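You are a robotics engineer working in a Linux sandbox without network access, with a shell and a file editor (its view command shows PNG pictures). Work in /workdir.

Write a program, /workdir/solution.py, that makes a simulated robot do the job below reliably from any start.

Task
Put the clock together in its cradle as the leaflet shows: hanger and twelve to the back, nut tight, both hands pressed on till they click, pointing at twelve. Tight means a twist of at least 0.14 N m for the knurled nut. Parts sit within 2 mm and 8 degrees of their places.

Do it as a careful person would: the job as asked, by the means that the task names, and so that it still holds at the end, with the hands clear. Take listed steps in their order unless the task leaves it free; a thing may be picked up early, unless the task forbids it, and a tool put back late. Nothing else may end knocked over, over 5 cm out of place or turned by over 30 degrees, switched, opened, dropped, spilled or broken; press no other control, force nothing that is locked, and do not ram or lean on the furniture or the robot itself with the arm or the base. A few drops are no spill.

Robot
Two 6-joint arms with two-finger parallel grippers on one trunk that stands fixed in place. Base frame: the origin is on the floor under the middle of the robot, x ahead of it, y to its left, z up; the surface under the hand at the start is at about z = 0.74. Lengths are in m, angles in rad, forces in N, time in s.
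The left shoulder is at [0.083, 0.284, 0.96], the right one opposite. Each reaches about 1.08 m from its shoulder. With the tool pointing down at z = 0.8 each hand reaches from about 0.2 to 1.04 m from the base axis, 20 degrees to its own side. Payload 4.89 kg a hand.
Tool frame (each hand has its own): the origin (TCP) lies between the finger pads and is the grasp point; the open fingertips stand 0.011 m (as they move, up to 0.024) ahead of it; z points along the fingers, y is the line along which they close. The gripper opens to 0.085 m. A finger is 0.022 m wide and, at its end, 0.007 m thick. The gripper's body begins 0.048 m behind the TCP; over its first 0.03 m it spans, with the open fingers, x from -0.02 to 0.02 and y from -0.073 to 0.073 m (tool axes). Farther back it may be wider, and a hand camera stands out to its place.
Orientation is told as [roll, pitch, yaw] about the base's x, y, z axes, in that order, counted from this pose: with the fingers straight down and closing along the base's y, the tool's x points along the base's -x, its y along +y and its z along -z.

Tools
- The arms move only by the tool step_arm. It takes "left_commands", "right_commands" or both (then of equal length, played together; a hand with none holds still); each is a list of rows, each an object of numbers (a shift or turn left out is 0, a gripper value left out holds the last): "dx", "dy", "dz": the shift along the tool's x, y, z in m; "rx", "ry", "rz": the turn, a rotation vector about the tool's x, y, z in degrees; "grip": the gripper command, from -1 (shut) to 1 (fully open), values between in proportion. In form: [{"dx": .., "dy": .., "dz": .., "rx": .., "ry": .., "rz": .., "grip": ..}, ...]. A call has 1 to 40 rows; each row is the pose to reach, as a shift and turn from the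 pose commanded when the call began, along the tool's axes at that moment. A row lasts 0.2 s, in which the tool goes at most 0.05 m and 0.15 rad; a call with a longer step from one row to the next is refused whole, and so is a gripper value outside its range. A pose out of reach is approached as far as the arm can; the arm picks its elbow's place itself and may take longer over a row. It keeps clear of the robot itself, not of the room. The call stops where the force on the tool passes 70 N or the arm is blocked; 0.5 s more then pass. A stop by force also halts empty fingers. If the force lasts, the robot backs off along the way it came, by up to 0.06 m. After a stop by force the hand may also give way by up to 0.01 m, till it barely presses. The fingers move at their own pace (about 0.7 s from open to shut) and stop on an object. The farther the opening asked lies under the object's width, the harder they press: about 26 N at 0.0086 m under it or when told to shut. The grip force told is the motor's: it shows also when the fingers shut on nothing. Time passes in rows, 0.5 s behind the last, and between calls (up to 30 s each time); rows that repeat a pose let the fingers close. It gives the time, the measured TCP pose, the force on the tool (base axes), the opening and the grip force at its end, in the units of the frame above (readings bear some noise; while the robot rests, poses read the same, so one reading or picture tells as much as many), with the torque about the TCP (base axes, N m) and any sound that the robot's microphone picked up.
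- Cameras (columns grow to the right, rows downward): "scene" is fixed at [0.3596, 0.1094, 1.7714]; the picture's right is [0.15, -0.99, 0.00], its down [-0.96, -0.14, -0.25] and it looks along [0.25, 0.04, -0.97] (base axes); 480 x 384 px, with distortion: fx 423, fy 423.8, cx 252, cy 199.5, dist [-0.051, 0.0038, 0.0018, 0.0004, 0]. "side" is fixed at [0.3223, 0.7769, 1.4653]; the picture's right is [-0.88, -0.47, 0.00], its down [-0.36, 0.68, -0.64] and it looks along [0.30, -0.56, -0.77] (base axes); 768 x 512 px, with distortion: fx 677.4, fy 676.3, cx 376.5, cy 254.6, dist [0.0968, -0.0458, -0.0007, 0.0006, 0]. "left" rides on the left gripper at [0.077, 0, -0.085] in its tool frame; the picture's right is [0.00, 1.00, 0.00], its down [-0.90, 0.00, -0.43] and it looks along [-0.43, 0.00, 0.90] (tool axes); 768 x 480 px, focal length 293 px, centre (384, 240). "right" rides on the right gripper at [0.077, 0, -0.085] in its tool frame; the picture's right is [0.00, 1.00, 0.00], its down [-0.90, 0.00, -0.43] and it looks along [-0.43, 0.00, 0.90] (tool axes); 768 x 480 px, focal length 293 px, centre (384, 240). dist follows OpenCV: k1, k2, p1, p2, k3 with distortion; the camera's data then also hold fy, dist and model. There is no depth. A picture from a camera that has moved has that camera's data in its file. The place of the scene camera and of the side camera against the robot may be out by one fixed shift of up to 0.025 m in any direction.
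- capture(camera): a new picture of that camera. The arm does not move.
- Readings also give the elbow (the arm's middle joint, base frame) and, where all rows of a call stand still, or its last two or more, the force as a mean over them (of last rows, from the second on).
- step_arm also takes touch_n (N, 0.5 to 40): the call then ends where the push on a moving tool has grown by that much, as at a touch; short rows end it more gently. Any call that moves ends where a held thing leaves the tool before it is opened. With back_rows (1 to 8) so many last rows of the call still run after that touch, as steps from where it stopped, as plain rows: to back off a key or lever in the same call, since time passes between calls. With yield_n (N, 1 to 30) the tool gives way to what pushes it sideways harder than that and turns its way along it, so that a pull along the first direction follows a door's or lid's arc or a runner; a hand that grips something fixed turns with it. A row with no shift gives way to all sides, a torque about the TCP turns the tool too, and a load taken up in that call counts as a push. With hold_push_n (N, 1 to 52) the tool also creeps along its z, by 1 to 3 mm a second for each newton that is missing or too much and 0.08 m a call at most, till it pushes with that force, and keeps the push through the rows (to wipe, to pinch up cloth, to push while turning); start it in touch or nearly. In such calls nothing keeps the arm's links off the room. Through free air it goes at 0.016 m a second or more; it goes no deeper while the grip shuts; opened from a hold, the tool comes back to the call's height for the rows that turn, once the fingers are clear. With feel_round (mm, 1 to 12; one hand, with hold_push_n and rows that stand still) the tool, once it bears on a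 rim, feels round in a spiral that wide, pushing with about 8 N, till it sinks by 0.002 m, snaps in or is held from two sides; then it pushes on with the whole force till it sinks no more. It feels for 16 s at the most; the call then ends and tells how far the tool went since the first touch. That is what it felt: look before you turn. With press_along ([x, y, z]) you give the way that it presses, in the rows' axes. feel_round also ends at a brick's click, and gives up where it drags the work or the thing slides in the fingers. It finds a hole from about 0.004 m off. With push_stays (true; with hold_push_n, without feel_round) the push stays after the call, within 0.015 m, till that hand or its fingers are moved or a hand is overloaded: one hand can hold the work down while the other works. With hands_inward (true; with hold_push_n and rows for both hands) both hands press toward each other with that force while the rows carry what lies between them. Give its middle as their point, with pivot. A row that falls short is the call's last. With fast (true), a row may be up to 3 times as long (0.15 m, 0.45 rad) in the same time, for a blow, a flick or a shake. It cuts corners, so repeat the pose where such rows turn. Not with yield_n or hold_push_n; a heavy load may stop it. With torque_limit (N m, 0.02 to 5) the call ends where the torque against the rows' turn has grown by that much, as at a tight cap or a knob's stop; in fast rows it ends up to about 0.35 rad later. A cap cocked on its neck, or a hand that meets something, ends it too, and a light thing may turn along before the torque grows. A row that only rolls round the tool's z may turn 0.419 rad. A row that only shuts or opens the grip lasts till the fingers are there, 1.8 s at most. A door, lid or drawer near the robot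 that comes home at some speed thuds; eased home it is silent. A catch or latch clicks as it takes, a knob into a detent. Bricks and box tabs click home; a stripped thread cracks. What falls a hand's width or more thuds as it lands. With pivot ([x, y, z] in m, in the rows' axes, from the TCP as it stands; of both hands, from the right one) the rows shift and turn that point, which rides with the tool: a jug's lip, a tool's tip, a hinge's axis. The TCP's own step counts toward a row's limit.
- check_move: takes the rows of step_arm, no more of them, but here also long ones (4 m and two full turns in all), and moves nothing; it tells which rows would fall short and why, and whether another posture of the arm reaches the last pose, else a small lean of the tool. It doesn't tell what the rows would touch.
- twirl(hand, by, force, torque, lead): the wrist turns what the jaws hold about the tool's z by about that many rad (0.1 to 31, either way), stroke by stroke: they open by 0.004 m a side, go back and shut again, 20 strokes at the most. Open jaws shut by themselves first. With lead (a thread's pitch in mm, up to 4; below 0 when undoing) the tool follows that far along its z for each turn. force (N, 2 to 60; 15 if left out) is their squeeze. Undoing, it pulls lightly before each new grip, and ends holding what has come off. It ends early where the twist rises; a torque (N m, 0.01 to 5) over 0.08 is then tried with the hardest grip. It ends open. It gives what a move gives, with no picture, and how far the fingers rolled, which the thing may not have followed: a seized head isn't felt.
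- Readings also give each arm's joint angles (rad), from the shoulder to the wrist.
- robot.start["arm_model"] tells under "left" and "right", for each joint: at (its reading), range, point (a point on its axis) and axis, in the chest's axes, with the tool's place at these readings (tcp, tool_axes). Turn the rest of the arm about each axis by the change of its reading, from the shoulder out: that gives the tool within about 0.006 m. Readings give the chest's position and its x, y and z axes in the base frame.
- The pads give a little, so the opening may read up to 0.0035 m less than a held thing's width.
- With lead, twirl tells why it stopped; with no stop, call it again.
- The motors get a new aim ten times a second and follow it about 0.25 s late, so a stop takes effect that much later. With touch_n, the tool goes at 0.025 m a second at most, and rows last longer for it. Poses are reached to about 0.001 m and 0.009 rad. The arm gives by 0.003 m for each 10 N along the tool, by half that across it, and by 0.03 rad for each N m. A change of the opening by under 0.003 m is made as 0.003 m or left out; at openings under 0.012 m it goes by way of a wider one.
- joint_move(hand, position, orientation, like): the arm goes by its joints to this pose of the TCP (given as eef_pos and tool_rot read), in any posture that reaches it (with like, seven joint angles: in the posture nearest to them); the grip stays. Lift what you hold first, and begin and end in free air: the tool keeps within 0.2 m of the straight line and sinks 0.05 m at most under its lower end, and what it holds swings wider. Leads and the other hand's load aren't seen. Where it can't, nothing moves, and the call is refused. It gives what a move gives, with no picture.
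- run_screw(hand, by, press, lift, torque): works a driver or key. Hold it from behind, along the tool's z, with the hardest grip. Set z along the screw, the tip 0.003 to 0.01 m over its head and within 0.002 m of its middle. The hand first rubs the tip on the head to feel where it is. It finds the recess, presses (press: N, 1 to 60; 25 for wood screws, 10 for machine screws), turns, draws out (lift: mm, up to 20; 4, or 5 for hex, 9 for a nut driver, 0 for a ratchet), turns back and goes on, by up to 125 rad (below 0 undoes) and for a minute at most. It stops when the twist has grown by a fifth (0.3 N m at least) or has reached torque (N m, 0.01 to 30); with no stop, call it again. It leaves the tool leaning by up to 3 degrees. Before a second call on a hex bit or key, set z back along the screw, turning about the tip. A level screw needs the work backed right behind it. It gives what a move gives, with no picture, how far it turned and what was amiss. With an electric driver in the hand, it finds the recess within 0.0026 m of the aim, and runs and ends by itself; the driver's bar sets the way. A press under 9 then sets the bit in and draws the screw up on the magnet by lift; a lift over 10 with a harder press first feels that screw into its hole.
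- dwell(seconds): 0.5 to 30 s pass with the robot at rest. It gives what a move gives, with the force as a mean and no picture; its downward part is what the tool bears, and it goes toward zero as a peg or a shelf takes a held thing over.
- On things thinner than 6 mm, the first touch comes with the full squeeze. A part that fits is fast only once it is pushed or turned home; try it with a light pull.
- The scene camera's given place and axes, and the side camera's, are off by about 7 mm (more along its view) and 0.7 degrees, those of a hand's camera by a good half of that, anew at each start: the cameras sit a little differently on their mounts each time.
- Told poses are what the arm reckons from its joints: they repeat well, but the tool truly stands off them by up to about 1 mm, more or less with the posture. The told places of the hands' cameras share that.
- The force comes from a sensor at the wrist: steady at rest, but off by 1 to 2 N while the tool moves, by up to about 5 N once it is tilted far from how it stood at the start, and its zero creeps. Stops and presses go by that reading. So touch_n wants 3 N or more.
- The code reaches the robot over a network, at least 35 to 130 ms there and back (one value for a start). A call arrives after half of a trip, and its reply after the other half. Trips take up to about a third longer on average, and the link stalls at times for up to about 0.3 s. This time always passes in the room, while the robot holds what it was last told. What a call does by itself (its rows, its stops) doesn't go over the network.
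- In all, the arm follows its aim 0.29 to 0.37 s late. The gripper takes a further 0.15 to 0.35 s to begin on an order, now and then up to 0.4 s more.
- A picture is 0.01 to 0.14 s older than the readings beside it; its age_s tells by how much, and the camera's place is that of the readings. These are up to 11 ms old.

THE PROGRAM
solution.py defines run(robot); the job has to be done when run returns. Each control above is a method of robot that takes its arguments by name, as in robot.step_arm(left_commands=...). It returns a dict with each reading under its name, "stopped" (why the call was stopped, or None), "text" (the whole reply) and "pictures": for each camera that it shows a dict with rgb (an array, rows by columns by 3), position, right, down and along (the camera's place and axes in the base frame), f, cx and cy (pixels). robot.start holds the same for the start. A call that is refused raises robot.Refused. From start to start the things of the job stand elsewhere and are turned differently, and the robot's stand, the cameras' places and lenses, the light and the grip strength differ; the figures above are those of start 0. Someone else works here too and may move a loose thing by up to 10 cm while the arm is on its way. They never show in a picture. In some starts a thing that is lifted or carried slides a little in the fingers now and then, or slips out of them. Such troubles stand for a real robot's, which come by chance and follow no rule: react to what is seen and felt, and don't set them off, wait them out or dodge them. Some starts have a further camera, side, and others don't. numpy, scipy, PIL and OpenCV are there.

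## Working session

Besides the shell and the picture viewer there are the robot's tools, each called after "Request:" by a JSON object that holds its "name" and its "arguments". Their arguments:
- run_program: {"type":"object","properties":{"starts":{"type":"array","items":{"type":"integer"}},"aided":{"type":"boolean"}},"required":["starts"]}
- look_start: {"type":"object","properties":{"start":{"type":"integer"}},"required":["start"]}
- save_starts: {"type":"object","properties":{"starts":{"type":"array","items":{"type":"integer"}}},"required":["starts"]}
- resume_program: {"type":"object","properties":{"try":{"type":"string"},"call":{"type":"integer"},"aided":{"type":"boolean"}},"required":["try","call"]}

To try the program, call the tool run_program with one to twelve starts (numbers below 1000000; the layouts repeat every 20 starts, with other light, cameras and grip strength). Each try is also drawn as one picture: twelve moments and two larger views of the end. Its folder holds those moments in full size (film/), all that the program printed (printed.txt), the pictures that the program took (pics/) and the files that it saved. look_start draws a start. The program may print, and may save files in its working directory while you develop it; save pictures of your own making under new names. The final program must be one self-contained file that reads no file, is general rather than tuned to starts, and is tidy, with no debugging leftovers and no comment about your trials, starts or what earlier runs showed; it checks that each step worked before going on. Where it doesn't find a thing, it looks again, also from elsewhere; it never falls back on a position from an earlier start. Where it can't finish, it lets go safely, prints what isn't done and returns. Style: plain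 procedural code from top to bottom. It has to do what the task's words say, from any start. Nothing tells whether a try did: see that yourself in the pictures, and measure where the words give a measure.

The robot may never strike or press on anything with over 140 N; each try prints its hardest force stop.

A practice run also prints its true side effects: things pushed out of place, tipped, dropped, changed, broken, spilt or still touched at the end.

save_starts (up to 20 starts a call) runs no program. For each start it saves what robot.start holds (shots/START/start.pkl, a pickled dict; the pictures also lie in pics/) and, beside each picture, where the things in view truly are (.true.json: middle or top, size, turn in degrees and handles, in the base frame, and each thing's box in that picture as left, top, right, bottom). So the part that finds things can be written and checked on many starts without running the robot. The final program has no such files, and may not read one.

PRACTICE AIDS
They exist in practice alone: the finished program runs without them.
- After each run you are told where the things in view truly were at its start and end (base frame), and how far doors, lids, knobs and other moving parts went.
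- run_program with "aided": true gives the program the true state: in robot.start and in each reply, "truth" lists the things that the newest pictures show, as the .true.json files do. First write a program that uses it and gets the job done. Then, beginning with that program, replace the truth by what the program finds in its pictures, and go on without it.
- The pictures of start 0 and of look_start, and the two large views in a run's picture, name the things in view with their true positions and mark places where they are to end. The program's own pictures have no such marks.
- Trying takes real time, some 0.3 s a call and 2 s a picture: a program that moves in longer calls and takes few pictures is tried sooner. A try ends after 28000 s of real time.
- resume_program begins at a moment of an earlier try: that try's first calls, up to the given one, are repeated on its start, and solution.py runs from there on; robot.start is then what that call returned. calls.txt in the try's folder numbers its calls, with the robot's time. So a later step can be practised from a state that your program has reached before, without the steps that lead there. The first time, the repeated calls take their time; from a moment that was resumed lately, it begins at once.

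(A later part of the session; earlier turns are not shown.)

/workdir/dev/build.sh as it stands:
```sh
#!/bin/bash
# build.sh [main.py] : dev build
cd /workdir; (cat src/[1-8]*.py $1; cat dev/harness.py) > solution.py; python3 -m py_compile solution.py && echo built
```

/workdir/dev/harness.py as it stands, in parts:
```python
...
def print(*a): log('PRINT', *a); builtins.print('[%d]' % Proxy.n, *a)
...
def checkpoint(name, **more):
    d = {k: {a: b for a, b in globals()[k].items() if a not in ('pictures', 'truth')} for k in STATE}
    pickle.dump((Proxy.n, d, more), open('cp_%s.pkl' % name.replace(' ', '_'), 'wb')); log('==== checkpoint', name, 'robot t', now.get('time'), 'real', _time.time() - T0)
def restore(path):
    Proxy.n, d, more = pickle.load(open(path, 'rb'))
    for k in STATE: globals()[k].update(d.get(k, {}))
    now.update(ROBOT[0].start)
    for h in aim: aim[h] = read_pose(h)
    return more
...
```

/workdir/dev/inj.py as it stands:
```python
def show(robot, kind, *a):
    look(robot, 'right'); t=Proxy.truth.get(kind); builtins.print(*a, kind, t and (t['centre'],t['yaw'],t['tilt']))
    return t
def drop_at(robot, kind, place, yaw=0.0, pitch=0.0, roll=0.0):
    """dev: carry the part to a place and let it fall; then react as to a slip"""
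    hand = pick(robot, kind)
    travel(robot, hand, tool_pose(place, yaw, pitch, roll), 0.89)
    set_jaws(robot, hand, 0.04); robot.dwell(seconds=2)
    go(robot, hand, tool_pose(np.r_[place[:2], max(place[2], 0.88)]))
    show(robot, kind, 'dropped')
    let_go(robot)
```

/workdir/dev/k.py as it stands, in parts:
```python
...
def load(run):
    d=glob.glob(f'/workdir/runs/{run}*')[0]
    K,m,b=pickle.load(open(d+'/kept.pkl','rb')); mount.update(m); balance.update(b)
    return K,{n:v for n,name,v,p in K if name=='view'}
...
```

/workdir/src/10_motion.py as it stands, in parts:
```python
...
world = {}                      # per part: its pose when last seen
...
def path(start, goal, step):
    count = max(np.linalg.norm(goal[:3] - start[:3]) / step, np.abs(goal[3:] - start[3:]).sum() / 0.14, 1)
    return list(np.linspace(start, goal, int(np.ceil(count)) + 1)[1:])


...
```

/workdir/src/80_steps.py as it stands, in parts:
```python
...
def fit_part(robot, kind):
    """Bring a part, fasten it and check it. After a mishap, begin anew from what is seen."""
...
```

```bash
cd /workdir && cut -c1-190 runs/036_start15/log.txt; grep -E "g[1-9]|hold_push" runs/036_start15/trace.txt | cut -c1-150
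```

```text
[298] locate hour hand [ 641.2 -129.1  760.4] yaw -11.2 tilt 0.0
[302] low look [ 641.2 -129.   760.6] yaw -11.2 tilt 0.0 0.762 yaw 3.161 lean 0.000
[302]       truth hour hand [ 659. -133.  758.] yaw -11.000 tilt 0 z [0.755, 0.761]
[304] at depth [ 0.3  0.1  0.   0.   0.  -1.2] 0.739
[304]       truth hour hand [ 659. -133.  758.] yaw -11.000 tilt 0 z [0.755, 0.761]
[307] in hand hour hand [ 0.3 -0.3 18.1] was [ 0.4 -0.1 18.1] [ 641.  -129.2  785.2] yaw -11.5 tilt 1.1 support 0.698 0.708 slide 0.135
[307]       truth hour hand in hand [ 659. -133.  783.] yaw -11.000 tilt 0 z [0.78, 0.786]
[310] in hand hour hand [-0.8 -0.2 18.1] was [ 0.3 -0.3 18.1] [686.1 120.5 866.9] yaw -1.2 tilt 0.2 support 0.733 0.742 slide 0.872
[310]       truth hour hand in hand [703. 120. 864.] yaw 0.000 tilt 3 z [0.859, 0.869]
[312] lowered [ 0.4 -0.1 -1.4  0.  -7.  -3.4]
[318]     318 step_arm r t714 p[685.4 120.  866.8] r[ 0.2 -0.1 -0.4] F[-1.3  0.2 17.2] w8.8 g0 {'hold_push_n': 18.0} | heard: snap
[326] on seat hour hand [685.4 120.1 841.7] yaw 0.1 tilt 0.0 off [ 0.1  0.1 -0.7] support 0.687 colour 0.933
[326]       truth hour hand [703. 120. 839.] yaw 0.000 tilt 0 z [0.836, 0.842]
[326] shaft [685.4 120.1 818.6] yaw -0.1 tilt 0.0
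[327] ==== checkpoint minute hand robot t 726.600 real 1194.313
[331] locate minute hand [ 629.9 -187.8  759.8] yaw -11.1 tilt 0.0
[335] low look [ 630.1 -187.9  759.9] yaw -11.1 tilt 0.0 0.790 yaw 3.221 lean 0.000
[335]       truth minute hand [ 658. -194.  758.] yaw -11.000 tilt 0 z [0.755, 0.761]
[337] at depth [-0.3 -0.4  0.1 -0.  -0.  -0.2] 0.780
[337]       truth minute hand [ 658. -194.  758.] yaw -11.000 tilt 0 z [0.755, 0.761]
[340] in hand minute hand [-0.4 -0.3 18.6] was [-0.4  0.4 18.7] [ 630.2 -188.3  784.8] yaw -11.0 tilt 1.1 support 0.708 0.711 slide 0.638
[340]       truth minute hand in hand [ 658. -194.  783.] yaw -10.000 tilt 0 z [0.78, 0.786]
[343] in hand minute hand [-0.5 -0.2 18.6] was [-0.4 -0.3 18.6] [684.4 120.  866.2] yaw -0.4 tilt 2.2 support 0.782 0.782 slide 0.078
[343]       truth minute hand in hand [713. 120. 864.] yaw 0.000 tilt 0 z [0.861, 0.867]
[345] lowered [-0.2 -0.5 -1.2  0.  -2.   0. ]
[351]     351 step_arm r t768 p[686.3 120.4 873.2] r[ 0.1 -0.2 -0.3] F[-2.6 -1.5 16.7] w8.8 g0 {'hold_push_n': 18.0} | heard: snap
[359] on seat minute hand [685.1 120.4 848.4] yaw -0.2 tilt 0.0 off [-0.3  0.2 -0.8] support 0.718 colour 0.961
[359]       truth minute hand [715. 120. 846.] yaw 0.000 tilt 0 z [0.843, 0.849]
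[359] shaft [685.1 120.4 818.6] yaw -0.1 tilt 0.0
[365]     365 step_arm r t789 p[685.6 120.4 868. ] r[ 0.   0.2 28.4] F[-0.1  0.4  0.4] w14.0 g24 {'torque_limit': 0.15} | heard: pop
[366]     366 step_arm r t790 p[685.6 120.4 868.1] r[ 0.   0.2 28.4] F[-0.4  1.   0.1] w24.4 g0  | heard: snap
[375] on seat minute hand [685.4 120.3 848.3] yaw 13.7 tilt 0.0 off [ 0.3 -0.  -0.8] support 0.742 colour 0.973
[375]       truth minute hand [714. 127. 845.] yaw 14.000 tilt 0 z [0.842, 0.848]
[375] shaft [685.4 120.3 818.6] yaw -0.1 tilt 0.0
[380]     380 step_arm r t811 p[685.5 120.3 867.5] r[ 0.1 -0.1 14. ] F[0.5 0.6 0.4] w14.0 g25 {'torque_limit': 0.15} | heard: pop
[381]     381 step_arm r t812 p[685.6 120.3 867.5] r[ 0.1 -0.1 14.1] F[0.4 0.6 0.1] w24.4 g0  | heard: snap
[383] end, real 1332.148
305 step_arm r t693 p[ 641.5 -128.9  778.7] r[0.  0.  3.1] F[0.1 0.3 0.1] w14.0 g25  | 
306 step_arm r t695 p[ 641.3 -128.9  803.3] r[0.  0.  3.1] F[ 0.3  0.5 -0.4] w14.0 g24  | 
308 step_arm r t697 p[641.  -70.5 803.9] r[0.  0.  3.1] F[ 0.1  0.5 -0.4] w14.0 g24  | 
309 step_arm r t700 p[685.4 120.6 885. ] r[-0.2  0.3 14.3] F[0.6 0.2 0. ] w14.0 g25  | 
311 step_arm r t701 p[684.1 119.6 877.3] r[ 0.3  0.1 15.4] F[0.6 0.6 0.1] w14.0 g25  | 
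312 step_arm r t703 p[684.9 119.9 860.3] r[ 0.  -0.4 14.9] F[0.9 1.  1.5] w14.0 g25 {'touch_n': 4.0} | 
318 step_arm r t714 p[685.4 120.  866.8] r[ 0.2 -0.1 -0.4] F[-1.3  0.2 17.2] w8.8 g0 {'hold_push_n': 18.0} | heard: snap
338 step_arm r t747 p[ 629.7 -188.3  778.6] r[0.  0.  3.2] F[0.1 0.2 0.2] w14.0 g25  | 
339 step_arm r t749 p[ 629.8 -188.1  803.4] r[0.  0.  3.2] F[ 0.2  0.9 -0.7] w14.0 g25  | 
341 step_arm r t751 p[629.6 -70.1 803.4] r[0.  0.  3.2] F[ 0.1  0.7 -0.3] w14.0 g25  | 
342 step_arm r t754 p[683.9 120.1 884.8] r[ 0.1  0.  13.9] F[0.5 0.3 0.3] w14.0 g25  | 
344 step_arm r t756 p[684.4 120.1 878.5] r[ 0.1  0.  13.9] F[0.5 0.7 0.3] w14.0 g25  | 
345 step_arm r t758 p[684.7 119.7 867.8] r[ 0.  -0.1 13.9] F[0.5 0.4 2.3] w14.0 g25 {'touch_n': 4.0} | 
351 step_arm r t768 p[686.3 120.4 873.2] r[ 0.1 -0.2 -0.3] F[-2.6 -1.5 16.7] w8.8 g0 {'hold_push_n': 18.0} | heard: snap
364 step_arm r t787 p[685.6 120.4 868. ] r[ 0.   0.2 14.2] F[0.2 0.4 0.5] w14.0 g25  | 
365 step_arm r t789 p[685.6 120.4 868. ] r[ 0.   0.2 28.4] F[-0.1  0.4  0.4] w14.0 g24 {'torque_limit': 0.15} | heard: pop
379 step_arm r t810 p[685.5 120.4 867.5] r[ 0.1 -0.1 27.8] F[0.4 0.9 0.4] w14.0 g25  | 
380 step_arm r t811 p[685.5 120.3 867.5] r[ 0.1 -0.1 14. ] F[0.5 0.6 0.4] w14.0 g25 {'torque_limit': 0.15} | heard: pop
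```

```bash
cd /workdir && cat > dev/r1.py <<'E'
def main(robot):
    restore('/workdir/runs/035_start15/cp_hour_hand.pkl')
    c = world['cradle'][:3, 3]
    drop_at(robot, 'hour hand', [c[0] - 0.02, c[1] - 0.12, 0.88], 0.3)
    fit_part(robot, 'hour hand'); show(robot, 'hour hand')
    checkpoint('minute hand')
    drop_at(robot, 'minute hand', [c[0] - 0.02, c[1] - 0.05, 0.885], 0.3)
    fit_part(robot, 'minute hand'); show(robot, 'minute hand')
E
dev/build.sh "dev/inj.py dev/r1.py"
```

```text
built
```

Request:
{"name": "resume_program", "arguments": {"try": "035_start15", "call": 294, "aided": true}}

```text
start 15: the program crashed; ended at 834 s after 83 calls; force stops 0; side effects: none; picture: runs/037_start15/film.png
truly, at the start (base frame, m): clock movement middle [0.743, 0.03, 0.763], turned -95.0 degrees; rubber washer middle [0.557, -0.087, 0.756], turned -101.0 degrees; poured clock face middle [0.606, 0.312, 0.818], turned -41.0 degrees; brass washer middle [0.547, -0.141, 0.756], turned -101.0 degrees; knurled nut middle [0.622, -0.355, 0.744], turned 87.0 degrees; hour hand middle [0.659, -0.133, 0.758], turned -101.0 degrees; minute hand middle [0.658, -0.194, 0.758], turned -101.0 degrees; dial rest middle [0.606, 0.312, 0.777], turned -69.0 degrees; clock parts board middle [0.613, -0.154, 0.747], turned -101.0 degrees; leaflet middle [0.922, 0.004, 0.873], turned -91.0 degrees
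truly, at the end (base frame, m): clock movement middle [0.695, 0.128, 0.825], turned -57.0 degrees; poured clock face middle [0.686, 0.122, 0.823], turned -58.0 degrees; brass washer middle [0.686, 0.122, 0.827], turned -94.0 degrees; knurled nut middle [0.686, 0.122, 0.831], turned 95.0 degrees; hour hand middle [0.704, 0.122, 0.839], turned -89.0 degrees; minute hand middle [0.684, -0.027, 0.743], turned -105.0 degrees; clock parts board middle [0.613, -0.155, 0.747], turned -101.0 degrees; leaflet middle [0.922, 0.004, 0.873], turned -91.0 degrees; dial rest middle [0.606, 0.312, 0.777], turned -69.0 degrees
dropped hour hand ([0.672, -0.002, 0.743], -92.0, 0)
[342] With the hour hand: the right arm stopped: stopped in row 4 (right hand): the held thing left the tool; the commanded pose is now the measured one.
hour hand ([0.704, 0.122, 0.839], -89.0, 0)
Traceback (most recent call last):
  File "solution.py", line 1441, in run
    try: main(Proxy(robot))
         ~~~~^^^^^^^^^^^^^^
  File "solution.py", line 1385, in main
    drop_at(robot, 'minute hand', [c[0] - 0.02, c[1] - 0.05, 0.885], 0.3)
    ~~~~~~~^^^^^^^^^^^^^^^^^^^^^^^^^^^^^^^^^^^^^^^^^^^^^^^^^^^^^^^^^^^^^^
  File "solution.py", line 1374, in drop_at
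    travel(robot, hand, tool_pose(place, yaw, pitch, roll), 0.89)
    ~~~~~~^^^^^^^^^^^^^^^^^^^^^^^^^^^^^^^^^^^^^^^^^^^^^^^^^^^^^^^
  File "solution.py", line 145, in travel
    return move(robot, hand, *ends, goal)
  File "solution.py", line 117, in move
    raise Trouble(f'the {hand} arm stopped: {stop}')
<run_path>.Trouble: the right arm stopped: stopped in row 10 (right hand): the held thing left the tool; the commanded pose is now the measured one
```

```bash
cd /workdir && cut -c1-180 $(ls -d runs/*|tail -1)/log.txt
```

```text
[298] locate hour hand [ 641.3 -129.   760.7] yaw -11.1 tilt 0.0
[302] low look [ 641.2 -129.1  760.5] yaw -11.1 tilt 0.0 0.759 yaw 3.235 lean 0.000
[302]       truth hour hand [ 659. -133.  758.] yaw -11.000 tilt 0 z [0.755, 0.761]
[304] at depth [ 0.2 -0.1  0.3 -2.   0.  -2.5] 0.740
[304]       truth hour hand [ 659. -133.  758.] yaw -11.000 tilt 0 z [0.755, 0.761]
[308]     308 step_arm r t699 p[664.8  -0.2 880.1] r[ 0.3  0.2 17.6] F[0.4 0.2 0.1] w40.4 g0  | heard: thud
[318] locate hour hand [653.5  -1.1 746.4] yaw -2.0 tilt 0.0
[322] low look [653.4  -1.1 746.3] yaw -2.1 tilt 0.0 0.805 yaw 12.372 lean 0.000
[322]       truth hour hand [672.  -2. 743.] yaw -2.000 tilt 0 z [0.74, 0.746]
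[324] at depth [ 0.3  0.2  0.4  2.  -4.   0.1] 0.753
[324]       truth hour hand [672.  -2. 743.] yaw -2.000 tilt 0 z [0.74, 0.746]
[327] in hand hour hand [ 0.  -0.3 18.7] was [ 0.4 -0.1 18.7] [653.5  -1.5 770.5] yaw -2.1 tilt 0.4 support 0.758 0.789 slide 0.269
[327]       truth hour hand in hand [672.  -2. 768.] yaw -2.000 tilt 0 z [0.764, 0.771]
[329] in hand hour hand [-0.  -0.2 18.8] was [ 0.  -0.3 18.7] [685.4 120.6 866. ] yaw -0.5 tilt 0.9 support 0.774 0.777 slide 0.084
[329]       truth hour hand in hand [704. 120. 863.] yaw 0.000 tilt 0 z [0.86, 0.866]
[331] lowered [-0.1  0.2  4.8  3.   0.   3.8]
[332] pushed {'yield_n': 1.0} [-0.3  0.1  3.7  7.  -4.   2.8]
[333]     333 step_arm r t757 p[685.5 114.3 861.8] r[-0.6 -0.3 14. ] F[-1.3  0.6  7.3] w14.0 g25 {'hold_push_n': 7.0, 'feel_round': 2.5} | the right tool went since the first touch
[333] pushed {'feel_round': 2.5} [  0.3  -5.8  -0.6 -11.   -5.   -2.2]
[342]     342 step_arm r t775 p[685.3 120.  892.1] r[ 0.1  0.2 -0.3] F[-0.6  0.5 -0.2] w3.2 g0  | stopped in row 4 (right hand): the held thing left the tool; the commanded pose is
[342] PRINT With the hour hand: the right arm stopped: stopped in row 4 (right hand): the held thing left the tool; the commanded pose is now the measured one.
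[351] on seat hour hand [685.9 121.6 844.4] yaw 0.5 tilt 0.0 off [0.6 1.6 2.1] support 0.644 colour 0.932
[351]       truth hour hand [704. 122. 839.] yaw 1.000 tilt 6 z [0.833, 0.846]
[351] shaft [685.9 121.6 818.6] yaw -0.1 tilt 0.0
[355]     355 step_arm r t796 p[686.7 122.5 866.4] r[ 0.  -0.3 -0.7] F[-0.1 -0.8 16.3] w8.5 g0 {'hold_push_n': 18.0} | heard: snap
[363] on seat hour hand [686.3 122.1 842.1] yaw 0.5 tilt 0.0 off [ 0.5  0.5 -0.2] support 0.709 colour 0.942
[363]       truth hour hand [704. 122. 839.] yaw 1.000 tilt 0 z [0.836, 0.842]
[363] shaft [686.3 122.1 818.6] yaw -0.1 tilt 0.0
[364] ==== checkpoint minute hand robot t 808.300 real 257.584
[368] locate minute hand [ 629.8 -188.1  760.8] yaw -11.1 tilt 0.0
[372] low look [ 629.7 -188.1  760.7] yaw -11.1 tilt 0.0 0.789 yaw 3.219 lean 0.000
[372]       truth minute hand [ 658. -194.  758.] yaw -11.000 tilt 0 z [0.755, 0.761]
[374] at depth [ 0.3 -0.7 -0.7  3.   2.  -0.2] 0.776
[374]       truth minute hand [ 658. -194.  758.] yaw -11.000 tilt 0 z [0.755, 0.761]
[377]     377 step_arm r t834 p[662.8  53.4 889.4] r[-0.2  0.1 15.9] F[0.6 0.3 0. ] w0.0 g19  | heard: thud stopped in row 10 (right hand): the held thing left the tool; the comman
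[377] end, real 288.243
```

```bash
cd /workdir && python3 - <<'E'
import sys; sys.path.insert(0,'dev')
from k import *
K,V=load('037')
for n,v in V.items():
    t=v['truth']; print(n,[(k,t[k]['centre'],t[k]['yaw'],t[k]['tilt']) for k in ('movement','dial') if k in t])
E
awk '$1>=316 && $1<=345' runs/037_start15/trace.txt | cut -c1-260; python3 dev/k.py 037 f 322 324 327 329 337 339
```

```text
296 [('movement', [0.696, 0.12, 0.825], -89.0, 0), ('dial', [0.685, 0.12, 0.823], -91.0, 0)]
298 [('movement', [0.696, 0.12, 0.825], -89.0, 0), ('dial', [0.685, 0.12, 0.823], -91.0, 0)]
302 [('movement', [0.696, 0.12, 0.825], -89.0, 0), ('dial', [0.685, 0.12, 0.823], -91.0, 0)]
304 [('movement', [0.696, 0.12, 0.825], -89.0, 0), ('dial', [0.685, 0.12, 0.823], -91.0, 0)]
311 [('movement', [0.696, 0.12, 0.825], -89.0, 0), ('dial', [0.685, 0.12, 0.823], -91.0, 0)]
316 [('movement', [0.696, 0.12, 0.825], -89.0, 0), ('dial', [0.685, 0.12, 0.823], -91.0, 0)]
318 [('movement', [0.696, 0.12, 0.825], -89.0, 0), ('dial', [0.685, 0.12, 0.823], -91.0, 0)]
322 [('movement', [0.697, 0.114, 0.833], -90.0, 21), ('dial', [0.686, 0.115, 0.831], -92.0, 21)]
324 [('movement', [0.697, 0.103, 0.837], -89.0, 41), ('dial', [0.685, 0.105, 0.836], -91.0, 41)]
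327 [('movement', [0.697, 0.123, 0.83], -90.0, 10), ('dial', [0.686, 0.124, 0.827], -91.0, 10)]
329 [('movement', [0.697, 0.123, 0.83], -90.0, 10), ('dial', [0.686, 0.124, 0.827], -91.0, 10)]
347 [('movement', [0.695, 0.128, 0.825], -57.0, 0), ('dial', [0.685, 0.121, 0.823], -58.0, 0)]
349 [('movement', [0.695, 0.128, 0.825], -57.0, 0), ('dial', [0.685, 0.121, 0.823], -58.0, 0)]
351 [('movement', [0.695, 0.128, 0.825], -57.0, 0), ('dial', [0.685, 0.121, 0.823], -58.0, 0)]
359 [('movement', [0.695, 0.128, 0.825], -57.0, 0), ('dial', [0.686, 0.122, 0.823], -58.0, 0)]
361 [('movement', [0.695, 0.128, 0.825], -57.0, 0), ('dial', [0.686, 0.122, 0.823], -58.0, 0)]
363 [('movement', [0.695, 0.128, 0.825], -57.0, 0), ('dial', [0.686, 0.122, 0.823], -58.0, 0)]
364 [('movement', [0.695, 0.128, 0.825], -57.0, 0), ('dial', [0.686, 0.122, 0.823], -58.0, 0)]
366 [('movement', [0.695, 0.128, 0.825], -57.0, 0), ('dial', [0.686, 0.122, 0.823], -58.0, 0)]
368 [('movement', [0.695, 0.128, 0.825], -57.0, 0), ('dial', [0.686, 0.122, 0.823], -58.0, 0)]
372 [('movement', [0.695, 0.128, 0.825], -57.0, 0), ('dial', [0.686, 0.122, 0.823], -58.0, 0)]
374 [('movement', [0.695, 0.128, 0.825], -57.0, 0), ('dial', [0.686, 0.122, 0.823], -58.0, 0)]
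317 step_arm r t714 p[665.   -0.5 884.9] r[ -0.2   0.  -57. ] F[ 0.7  0.4 -0.1] w0.0 g18  | 
319 step_arm r t716 p[665.   -0.5 885. ] r[ -0.2   0.  -57. ] F[ 0.4  0.6 -0.3] w26.8 g0  | 
320 step_arm r t720 p[653.3  -1.2 880.3] r[-0.3  0.  12.4] F[0.  0.6 0.4] w26.8 g0  | 
321 step_arm r t724 p[653.4  -0.9 785.2] r[ 0.2 -0.2 12.4] F[0.2 0.1 1. ] w26.8 g0 {'touch_n': 4.0} | 
323 step_arm r t727 p[653.7  -0.9 764.8] r[ 0.1 -0.2 12.4] F[0.4 0.8 0.8] w26.8 g0 {'touch_n': 4.0} | 
325 step_arm r t728 p[653.7  -0.9 765. ] r[ 0.1 -0.3 12.4] F[0.3 0.6 1.1] w14.0 g25  | 
326 step_arm r t730 p[653.4  -1.3 789.2] r[ 0.2 -0.2 12.4] F[ 0.1  0.  -0.1] w14.0 g25  | 
328 step_arm r t733 p[685.2 120.7 884.8] r[-0.1 -0.3 13.9] F[ 0.3  0.5 -0.2] w14.0 g25  | 
330 step_arm r t735 p[685.2 120.6 878.3] r[-0.1 -0.3 13.9] F[0.3 0.3 0.3] w14.0 g25  | 
331 step_arm r t737 p[685.1 120.3 867.2] r[ 0.2  0.  14.3] F[ 0.  -0.3  1. ] w14.0 g24 {'touch_n': 4.0} | stopped in row 6 (right hand): the force on the tool changed by as much as was asked; the commanded pose now lies on the row's line, as far along as the t
332 step_arm r t739 p[684.9 120.2 866.1] r[ 0.4 -0.2 14.3] F[-0.1  1.2  7.6] w14.0 g25 {'hold_push_n': 7.0, 'yield_n': 1.0} | 
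333 step_arm r t757 p[685.5 114.3 861.8] r[-0.6 -0.3 14. ] F[-1.3  0.6  7.3] w14.0 g25 {'hold_push_n': 7.0, 'feel_round': 2.5} | the right tool went since the first touch: [0.0006, -0.0061, -0.0041]
334 step_arm r t759 p[685.6 114.3 862. ] r[-0.7 -0.2 14. ] F[0.1 0.4 0.3] w27.2 g0  | 
335 step_arm r t760 p[684.9 113.9 903.3] r[-0.7 -0.1 14.5] F[ 0.   0.7 -0.4] w27.2 g0  | 
336 step_arm r t762 p[684.9 113.9 903.3] r[-0.7 -0.1 14.5] F[ 0.4  0.  -0.7] w8.8 g0  | 
337 step_arm r t764 p[685.2 120.  881.2] r[-0.3  0.2 -0.2] F[ 0.3  0.7 -0.1] w8.8 g0  | 
338 step_arm r t765 p[685.3 120.  873. ] r[-0.3  0.3 -0.2] F[-0.1  0.5  1.3] w8.8 g0 {'touch_n': 4.0} | stopped in row 5 (right hand): the force on the tool changed by as much as was asked; the commanded pose now lies on the row's line, as far along as the too
339 step_arm r t768 p[685.7 120.2 872.6] r[-0.3 -0.1 -0.2] F[-2.9 -1.4 19.1] w8.8 g0 {'hold_push_n': 18.0} | 
340 step_arm r t771 p[686.3 118.6 869. ] r[-0.4 -0.3 -0.2] F[ 0.4 -5.3 19.7] w12.7 g6 {'hold_push_n': 26.0} | 
341 step_arm r t774 p[686.9 119.6 867.9] r[ 0.4 -0.6 -0.3] F[-2.1 -5.1 34.9] w14.8 g15 {'hold_push_n': 34.0} | 
342 step_arm r t775 p[685.3 120.  892.1] r[ 0.1  0.2 -0.3] F[-0.6  0.5 -0.2] w3.2 g0  | stopped in row 4 (right hand): the held thing left the tool; the commanded pose is now the measured one
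343 step_arm l t776 p[ 399.7  659.4 1060.4] r[0.  0.2 0.1] F[-0.1 -0.2  0.4] w85.2 g0  | 
344 step_arm r t777 p[685.6 120.1 920. ] r[ 0.2  0.2 -0.3] F[ 0.2  0.7 -0.2] w8.5 g0  | 
345 step_arm r t779 p[685.6 120.2 919.9] r[ 0.2  0.3 -0.3] F[0.3 0.6 0.2] w50.1 g0  | Traceback (most recent call last):
  File "/workdir/dev/k.py", line 31, in <module>
    im=V[n]['rgb'][:,:,::-1].copy(); im=cv2.resize(im,None,fx=.6,fy=.6,interpolation=cv2.INTER_AREA) if mode=='f' else im; cv2.putText(im,str(n),(3,14),0,.5,(0,255,0)); ims.append(im)
       ~^^^
KeyError: 337
```

View /workdir/v/a.png

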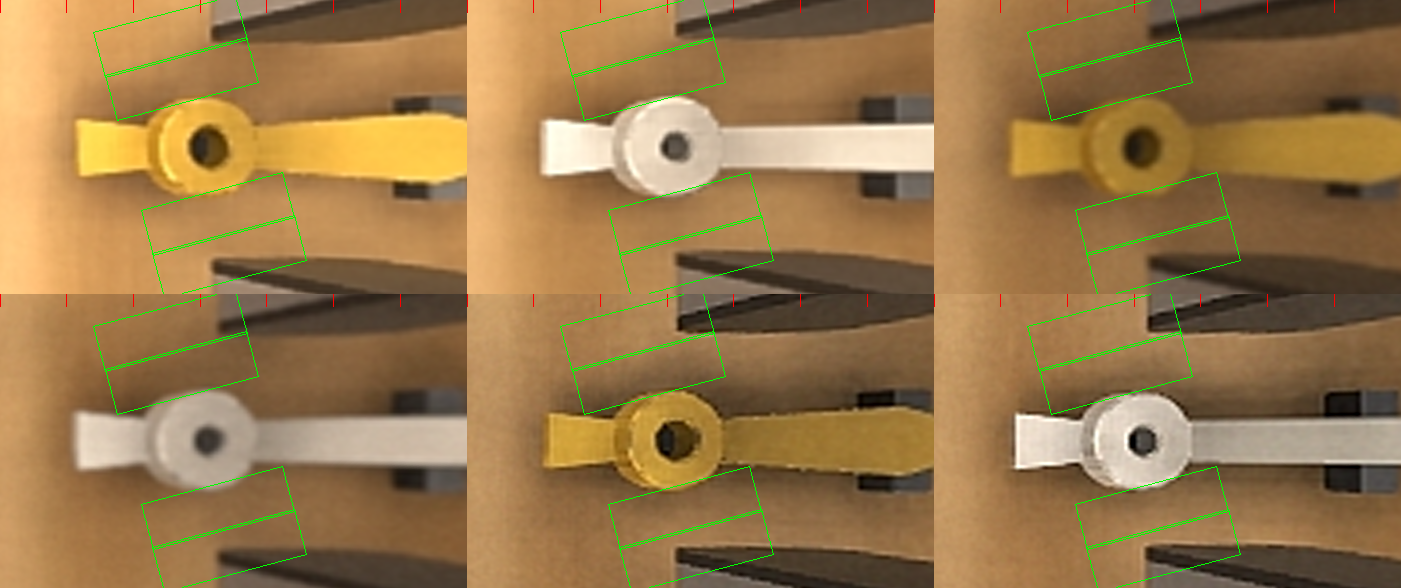

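```bash
cd /workdir && grep -H -E "held thing left|thud" runs/0{19,20,21,35}*/trace.txt | cut -c1-170; awk '$1>=255 && $1<=264' runs/020_start9/trace.txt | cut -c1-150; grep -E "truth hour" runs/020_start9/log.txt | head -8| cut -c1-150;  awk '$1>=84 && $1<=97' runs/021_start4/trace.txt | cut -c1-150
python3 - <<'E'
import json,glob,numpy as np
cr=json.load(open('dev/cradles.json')); print(cr)
E
```

```text
runs/020_start9/trace.txt:260 step_arm r t619 p[ 628.4 -121.7  919.7] r[-0.4  0.2  4.3] F[ 0.7  0.9 -0.7] w0.0 g28  | heard: thud stopped in row 11 (right hand): the held
runs/021_start5/trace.txt:118 step_arm r t211 p[735.3 -29.3 919.7] r[-0.1 -0.2 -0.4] F[-0.6 -0.6 -0.6] w50.5 g0  | heard: thud
runs/021_start5/trace.txt:119 step_arm r t214 p[735.6 -29.2 890.2] r[ -0.2  -0.2 -57.1] F[-0.5 -0.3 -0.2] w50.5 g0  | heard: thud, thud
runs/035_start13/trace.txt:172 step_arm r t297 p[ 542.5 -223.1  773.4] r[-0.3  0.3 40. ] F[-0.2  0.8  0.3] w24.8 g2  | stopped in row 1 (right hand): the held thing left 
runs/035_start15/trace.txt:110 step_arm r t185 p[557.  -87.3 774. ] r[ 0.  -0.1 20.3] F[0.2 0.3 0.2] w27.2 g0  | stopped in row 1 (right hand): the held thing left the to
runs/035_start15/trace.txt:233 step_arm r t399 p[ 622.  -355.   790.6] r[-0.2  0.1 10.1] F[ 0.2  0.6 -0.5] w0.0 g20  | stopped in row 5 (right hand): the held thing left 
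runs/035_start17/trace.txt:89 step_arm r t152 p[682.9 117.6 875.5] r[ 0.1  0.1 20.8] F[-0.1  0.8  0.3] w0.0 g18  | stopped in row 5 (right hand): the held thing left the 
runs/035_start17/trace.txt:123 step_arm r t204 p[607.4 184.1 920. ] r[-0.1  0.1 25.1] F[-0.1  0.   0.1] w50.5 g0  | heard: thud
runs/035_start17/trace.txt:170 step_arm r t281 p[ 608.1 -178.6  773.2] r[ 0.  -0.2 14.9] F[-0.6  0.4  0.2] w25.5 g3  | stopped in row 1 (right hand): the held thing left 
runs/035_start38/trace.txt:112 step_arm r t188 p[ 598.5 -134.8  773.1] r[ 0.2  0.  20. ] F[ 0.2  0.3 -0.1] w31.6 g2  | stopped in row 1 (right hand): the held thing left 
runs/035_start38/trace.txt:125 step_arm r t211 p[ 598.6 -135.3  773.5] r[ 0.1  0.  19.9] F[-1.3  1.2  2.6] w25.1 g0  | stopped in row 1 (right hand): the held thing left 
255 step_arm r t612 p[ 610.5 -364.5  778.2] r[ 0.1 -0.2 18.2] F[0.5 0.8 0. ] w27.2 g0 {'touch_n': 4.0} | 
257 step_arm r t614 p[ 610.5 -364.5  778.2] r[ 0.1 -0.2 18.2] F[ 0.5  0.6 -0.1] w14.5 g38  | 
258 step_arm r t616 p[ 610.4 -364.2  798.1] r[ 0.1 -0.2 18.2] F[ 1.2  0.9 -0.4] w14.5 g38  | 
260 step_arm r t619 p[ 628.4 -121.7  919.7] r[-0.4  0.2  4.3] F[ 0.7  0.9 -0.7] w0.0 g28  | heard: thud stopped in row 11 (right hand): the held thing
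261 step_arm r t620 p[ 628.4 -121.6  919.6] r[-0.3  0.2  4.3] F[ 0.8  0.6 -0.5] w0.0 g27  | 
262 step_arm l t621 p[ 399.2  659.7 1059.2] r[-0.2  0.   0.1] F[ 0.1  1.2 -0.1] w85.3 g0  | 
263 step_arm r t622 p[ 628.4 -121.6  919.7] r[-0.3  0.2  4.3] F[ 0.9  0.  -0.5] w0.0 g27  | 
264 step_arm r t624 p[ 628.4 -121.6  919.7] r[-0.3  0.2  4.3] F[ 1.   0.2 -0.7] w49.5 g0  | 
[254]       truth hour hand [ 628. -359.  758.] yaw 18.000 tilt 0 z [0.755, 0.761]
[256]       truth hour hand [ 628. -359.  758.] yaw 18.000 tilt 0 z [0.755, 0.761]
[259]       truth hour hand in hand [ 627. -359.  778.] yaw 18.000 tilt 1 z [0.774, 0.781]
[270]       truth hour hand [ 726. -318.  743.] yaw -58.000 tilt 0 z [0.74, 0.746]
[270]       truth hour hand [ 726. -318.  743.] yaw -58.000 tilt 0 z [0.74, 0.746]
[287]       truth hour hand [ 726. -318.  743.] yaw -58.000 tilt 0 z [0.74, 0.746]
[287]       truth hour hand [ 726. -318.  743.] yaw -58.000 tilt 0 z [0.74, 0.746]
[304]       truth hour hand [ 726. -318.  743.] yaw -58.000 tilt 0 z [0.74, 0.746]
84 step_arm r t152 p[764.8  25.1 782.7] r[ 0.  -0.3 64.9] F[-0.5 -0.6  0.5] w7.7 g29  | 
85 step_arm r t154 p[764.6  25.5 803. ] r[ 0.  -0.3 64.9] F[-0.1 -0.3 -0.8] w7.7 g29  | 
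87 step_arm r t159 p[685.8 -30.3 875. ] r[  0.1  -0.1 -41.3] F[ 0.1 -0.6 -0.5] w7.3 g30  | 
89 step_arm r t160 p[687.5 -31.5 868.1] r[  0.1  -0.1 -44.5] F[-0.1 -0.3  0.1] w7.3 g29  | 
90 step_arm r t162 p[687.  -31.1 859. ] r[  0.1   0.  -44.4] F[-0.6 -0.4  0.4] w7.3 g29 {'touch_n': 4.0} | stopped in row 5 (right hand): the force on
91 step_arm r t165 p[687.2 -31.2 857.3] r[  0.4  -0.2 -44.5] F[-2.  -1.2  6. ] w7.7 g29 {'hold_push_n': 7.0, 'yield_n': 1.0} | 
92 step_arm r t177 p[685.2 -32.4 854.8] r[  1.5  -0.4 -41.4] F[1.  1.1 0.8] w7.7 g28 {'hold_push_n': 7.0, 'feel_round': 2.5} | the right tool went sin
93 step_arm r t179 p[685.  -32.5 879.4] r[  1.4  -0.4 -41.4] F[-0.3 -0.2 -0.8] w7.7 g29  | 
94 step_arm r t180 p[685.  -32.4 874.7] r[  1.4  -0.4 -41.4] F[-0.1 -0.2  0. ] w7.7 g29  | 
96 step_arm r t182 p[686.2 -28.9 874.4] r[ -0.1  -0.2 -44.4] F[-0.4 -0.4 -0.2] w7.7 g28  | 
{'0': [0.684, 0.175], '1': [0.633, 0.119], '2': [0.636, 0.173], '3': [0.736, 0.066], '4': [0.683, -0.031], '5': [0.735, 0.02], '6': [0.583, 0.017], '7': [0.685, 0.015], '8': [0.679, 0.167], '9': [0.641, -0.032], '10': [0.687, -0.03], '11': [0.741, 0.171], '12': [0.687, 0.119], '13': [0.735, -0.03], '14': [0.783, 0.073], '15': [0.687, 0.114], '16': [0.688, 0.07], '17': [0.736, 0.067], '18': [0.635, 0.168], '19': [0.685, 0.167]}
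```

```bash
cd /workdir && python3 - <<'E'
import pickle
s=pickle.load(open('shots/0/start.pkl','rb'))
for j in s['arm_model']['right']['joints'] if 'joints' in s['arm_model']['right'] else [s['arm_model']['right']]: print(j)
E
grep -h "low look" runs/0{20,21,35}*/log.txt | grep -v "lean 1" | awk '{for(i=1;i<=NF;i++) if($i=="lean") print $(i-1)}' | sort -n | awk 'NR==1{print} {l=$0} END{print l}'
```

```text
{'at': [0.13195, 0.08639, 0.0, 1.71112, 1.79751, 1.5708, 0.1323], 'range': [[-2.96706, 2.96706], [-1.65806, 1.95477], [0.0, 0.0], [0.03491, 2.86234], [-1.15192, 4.76475], [-2.96706, 2.96706], [-3.05433, 3.05433]], 'point': [[0.06, -0.42, 0.0], [0.0418, -0.2832, 0.0], [0.0418, -0.2832, 0.0], [0.0954, -0.4082, 0.4234], [0.4741, -0.358, 0.3353], [0.4574, -0.2321, 0.3353], [0.5565, -0.2189, 0.2353]], 'axis': [[0.0, 0.0, 1.0], [-0.1316, 0.9913, 0.0], [0.0, 0.0, 0.0], [-0.1316, 0.9913, 0.0], [0.1316, -0.9913, 0.0], [-0.9913, -0.1316, -0.0001], [0.0001, 0.0, -1.0]], 'slides': [False, False, False, False, False, False, False], 'tcp': [0.5565, -0.2189, 0.0933], 'tool_axes': [[-1.0, 0.0003, -0.0001], [0.0003, 1.0, 0.0], [0.0001, 0.0, -1.0]]}
-70.071
85.000
```

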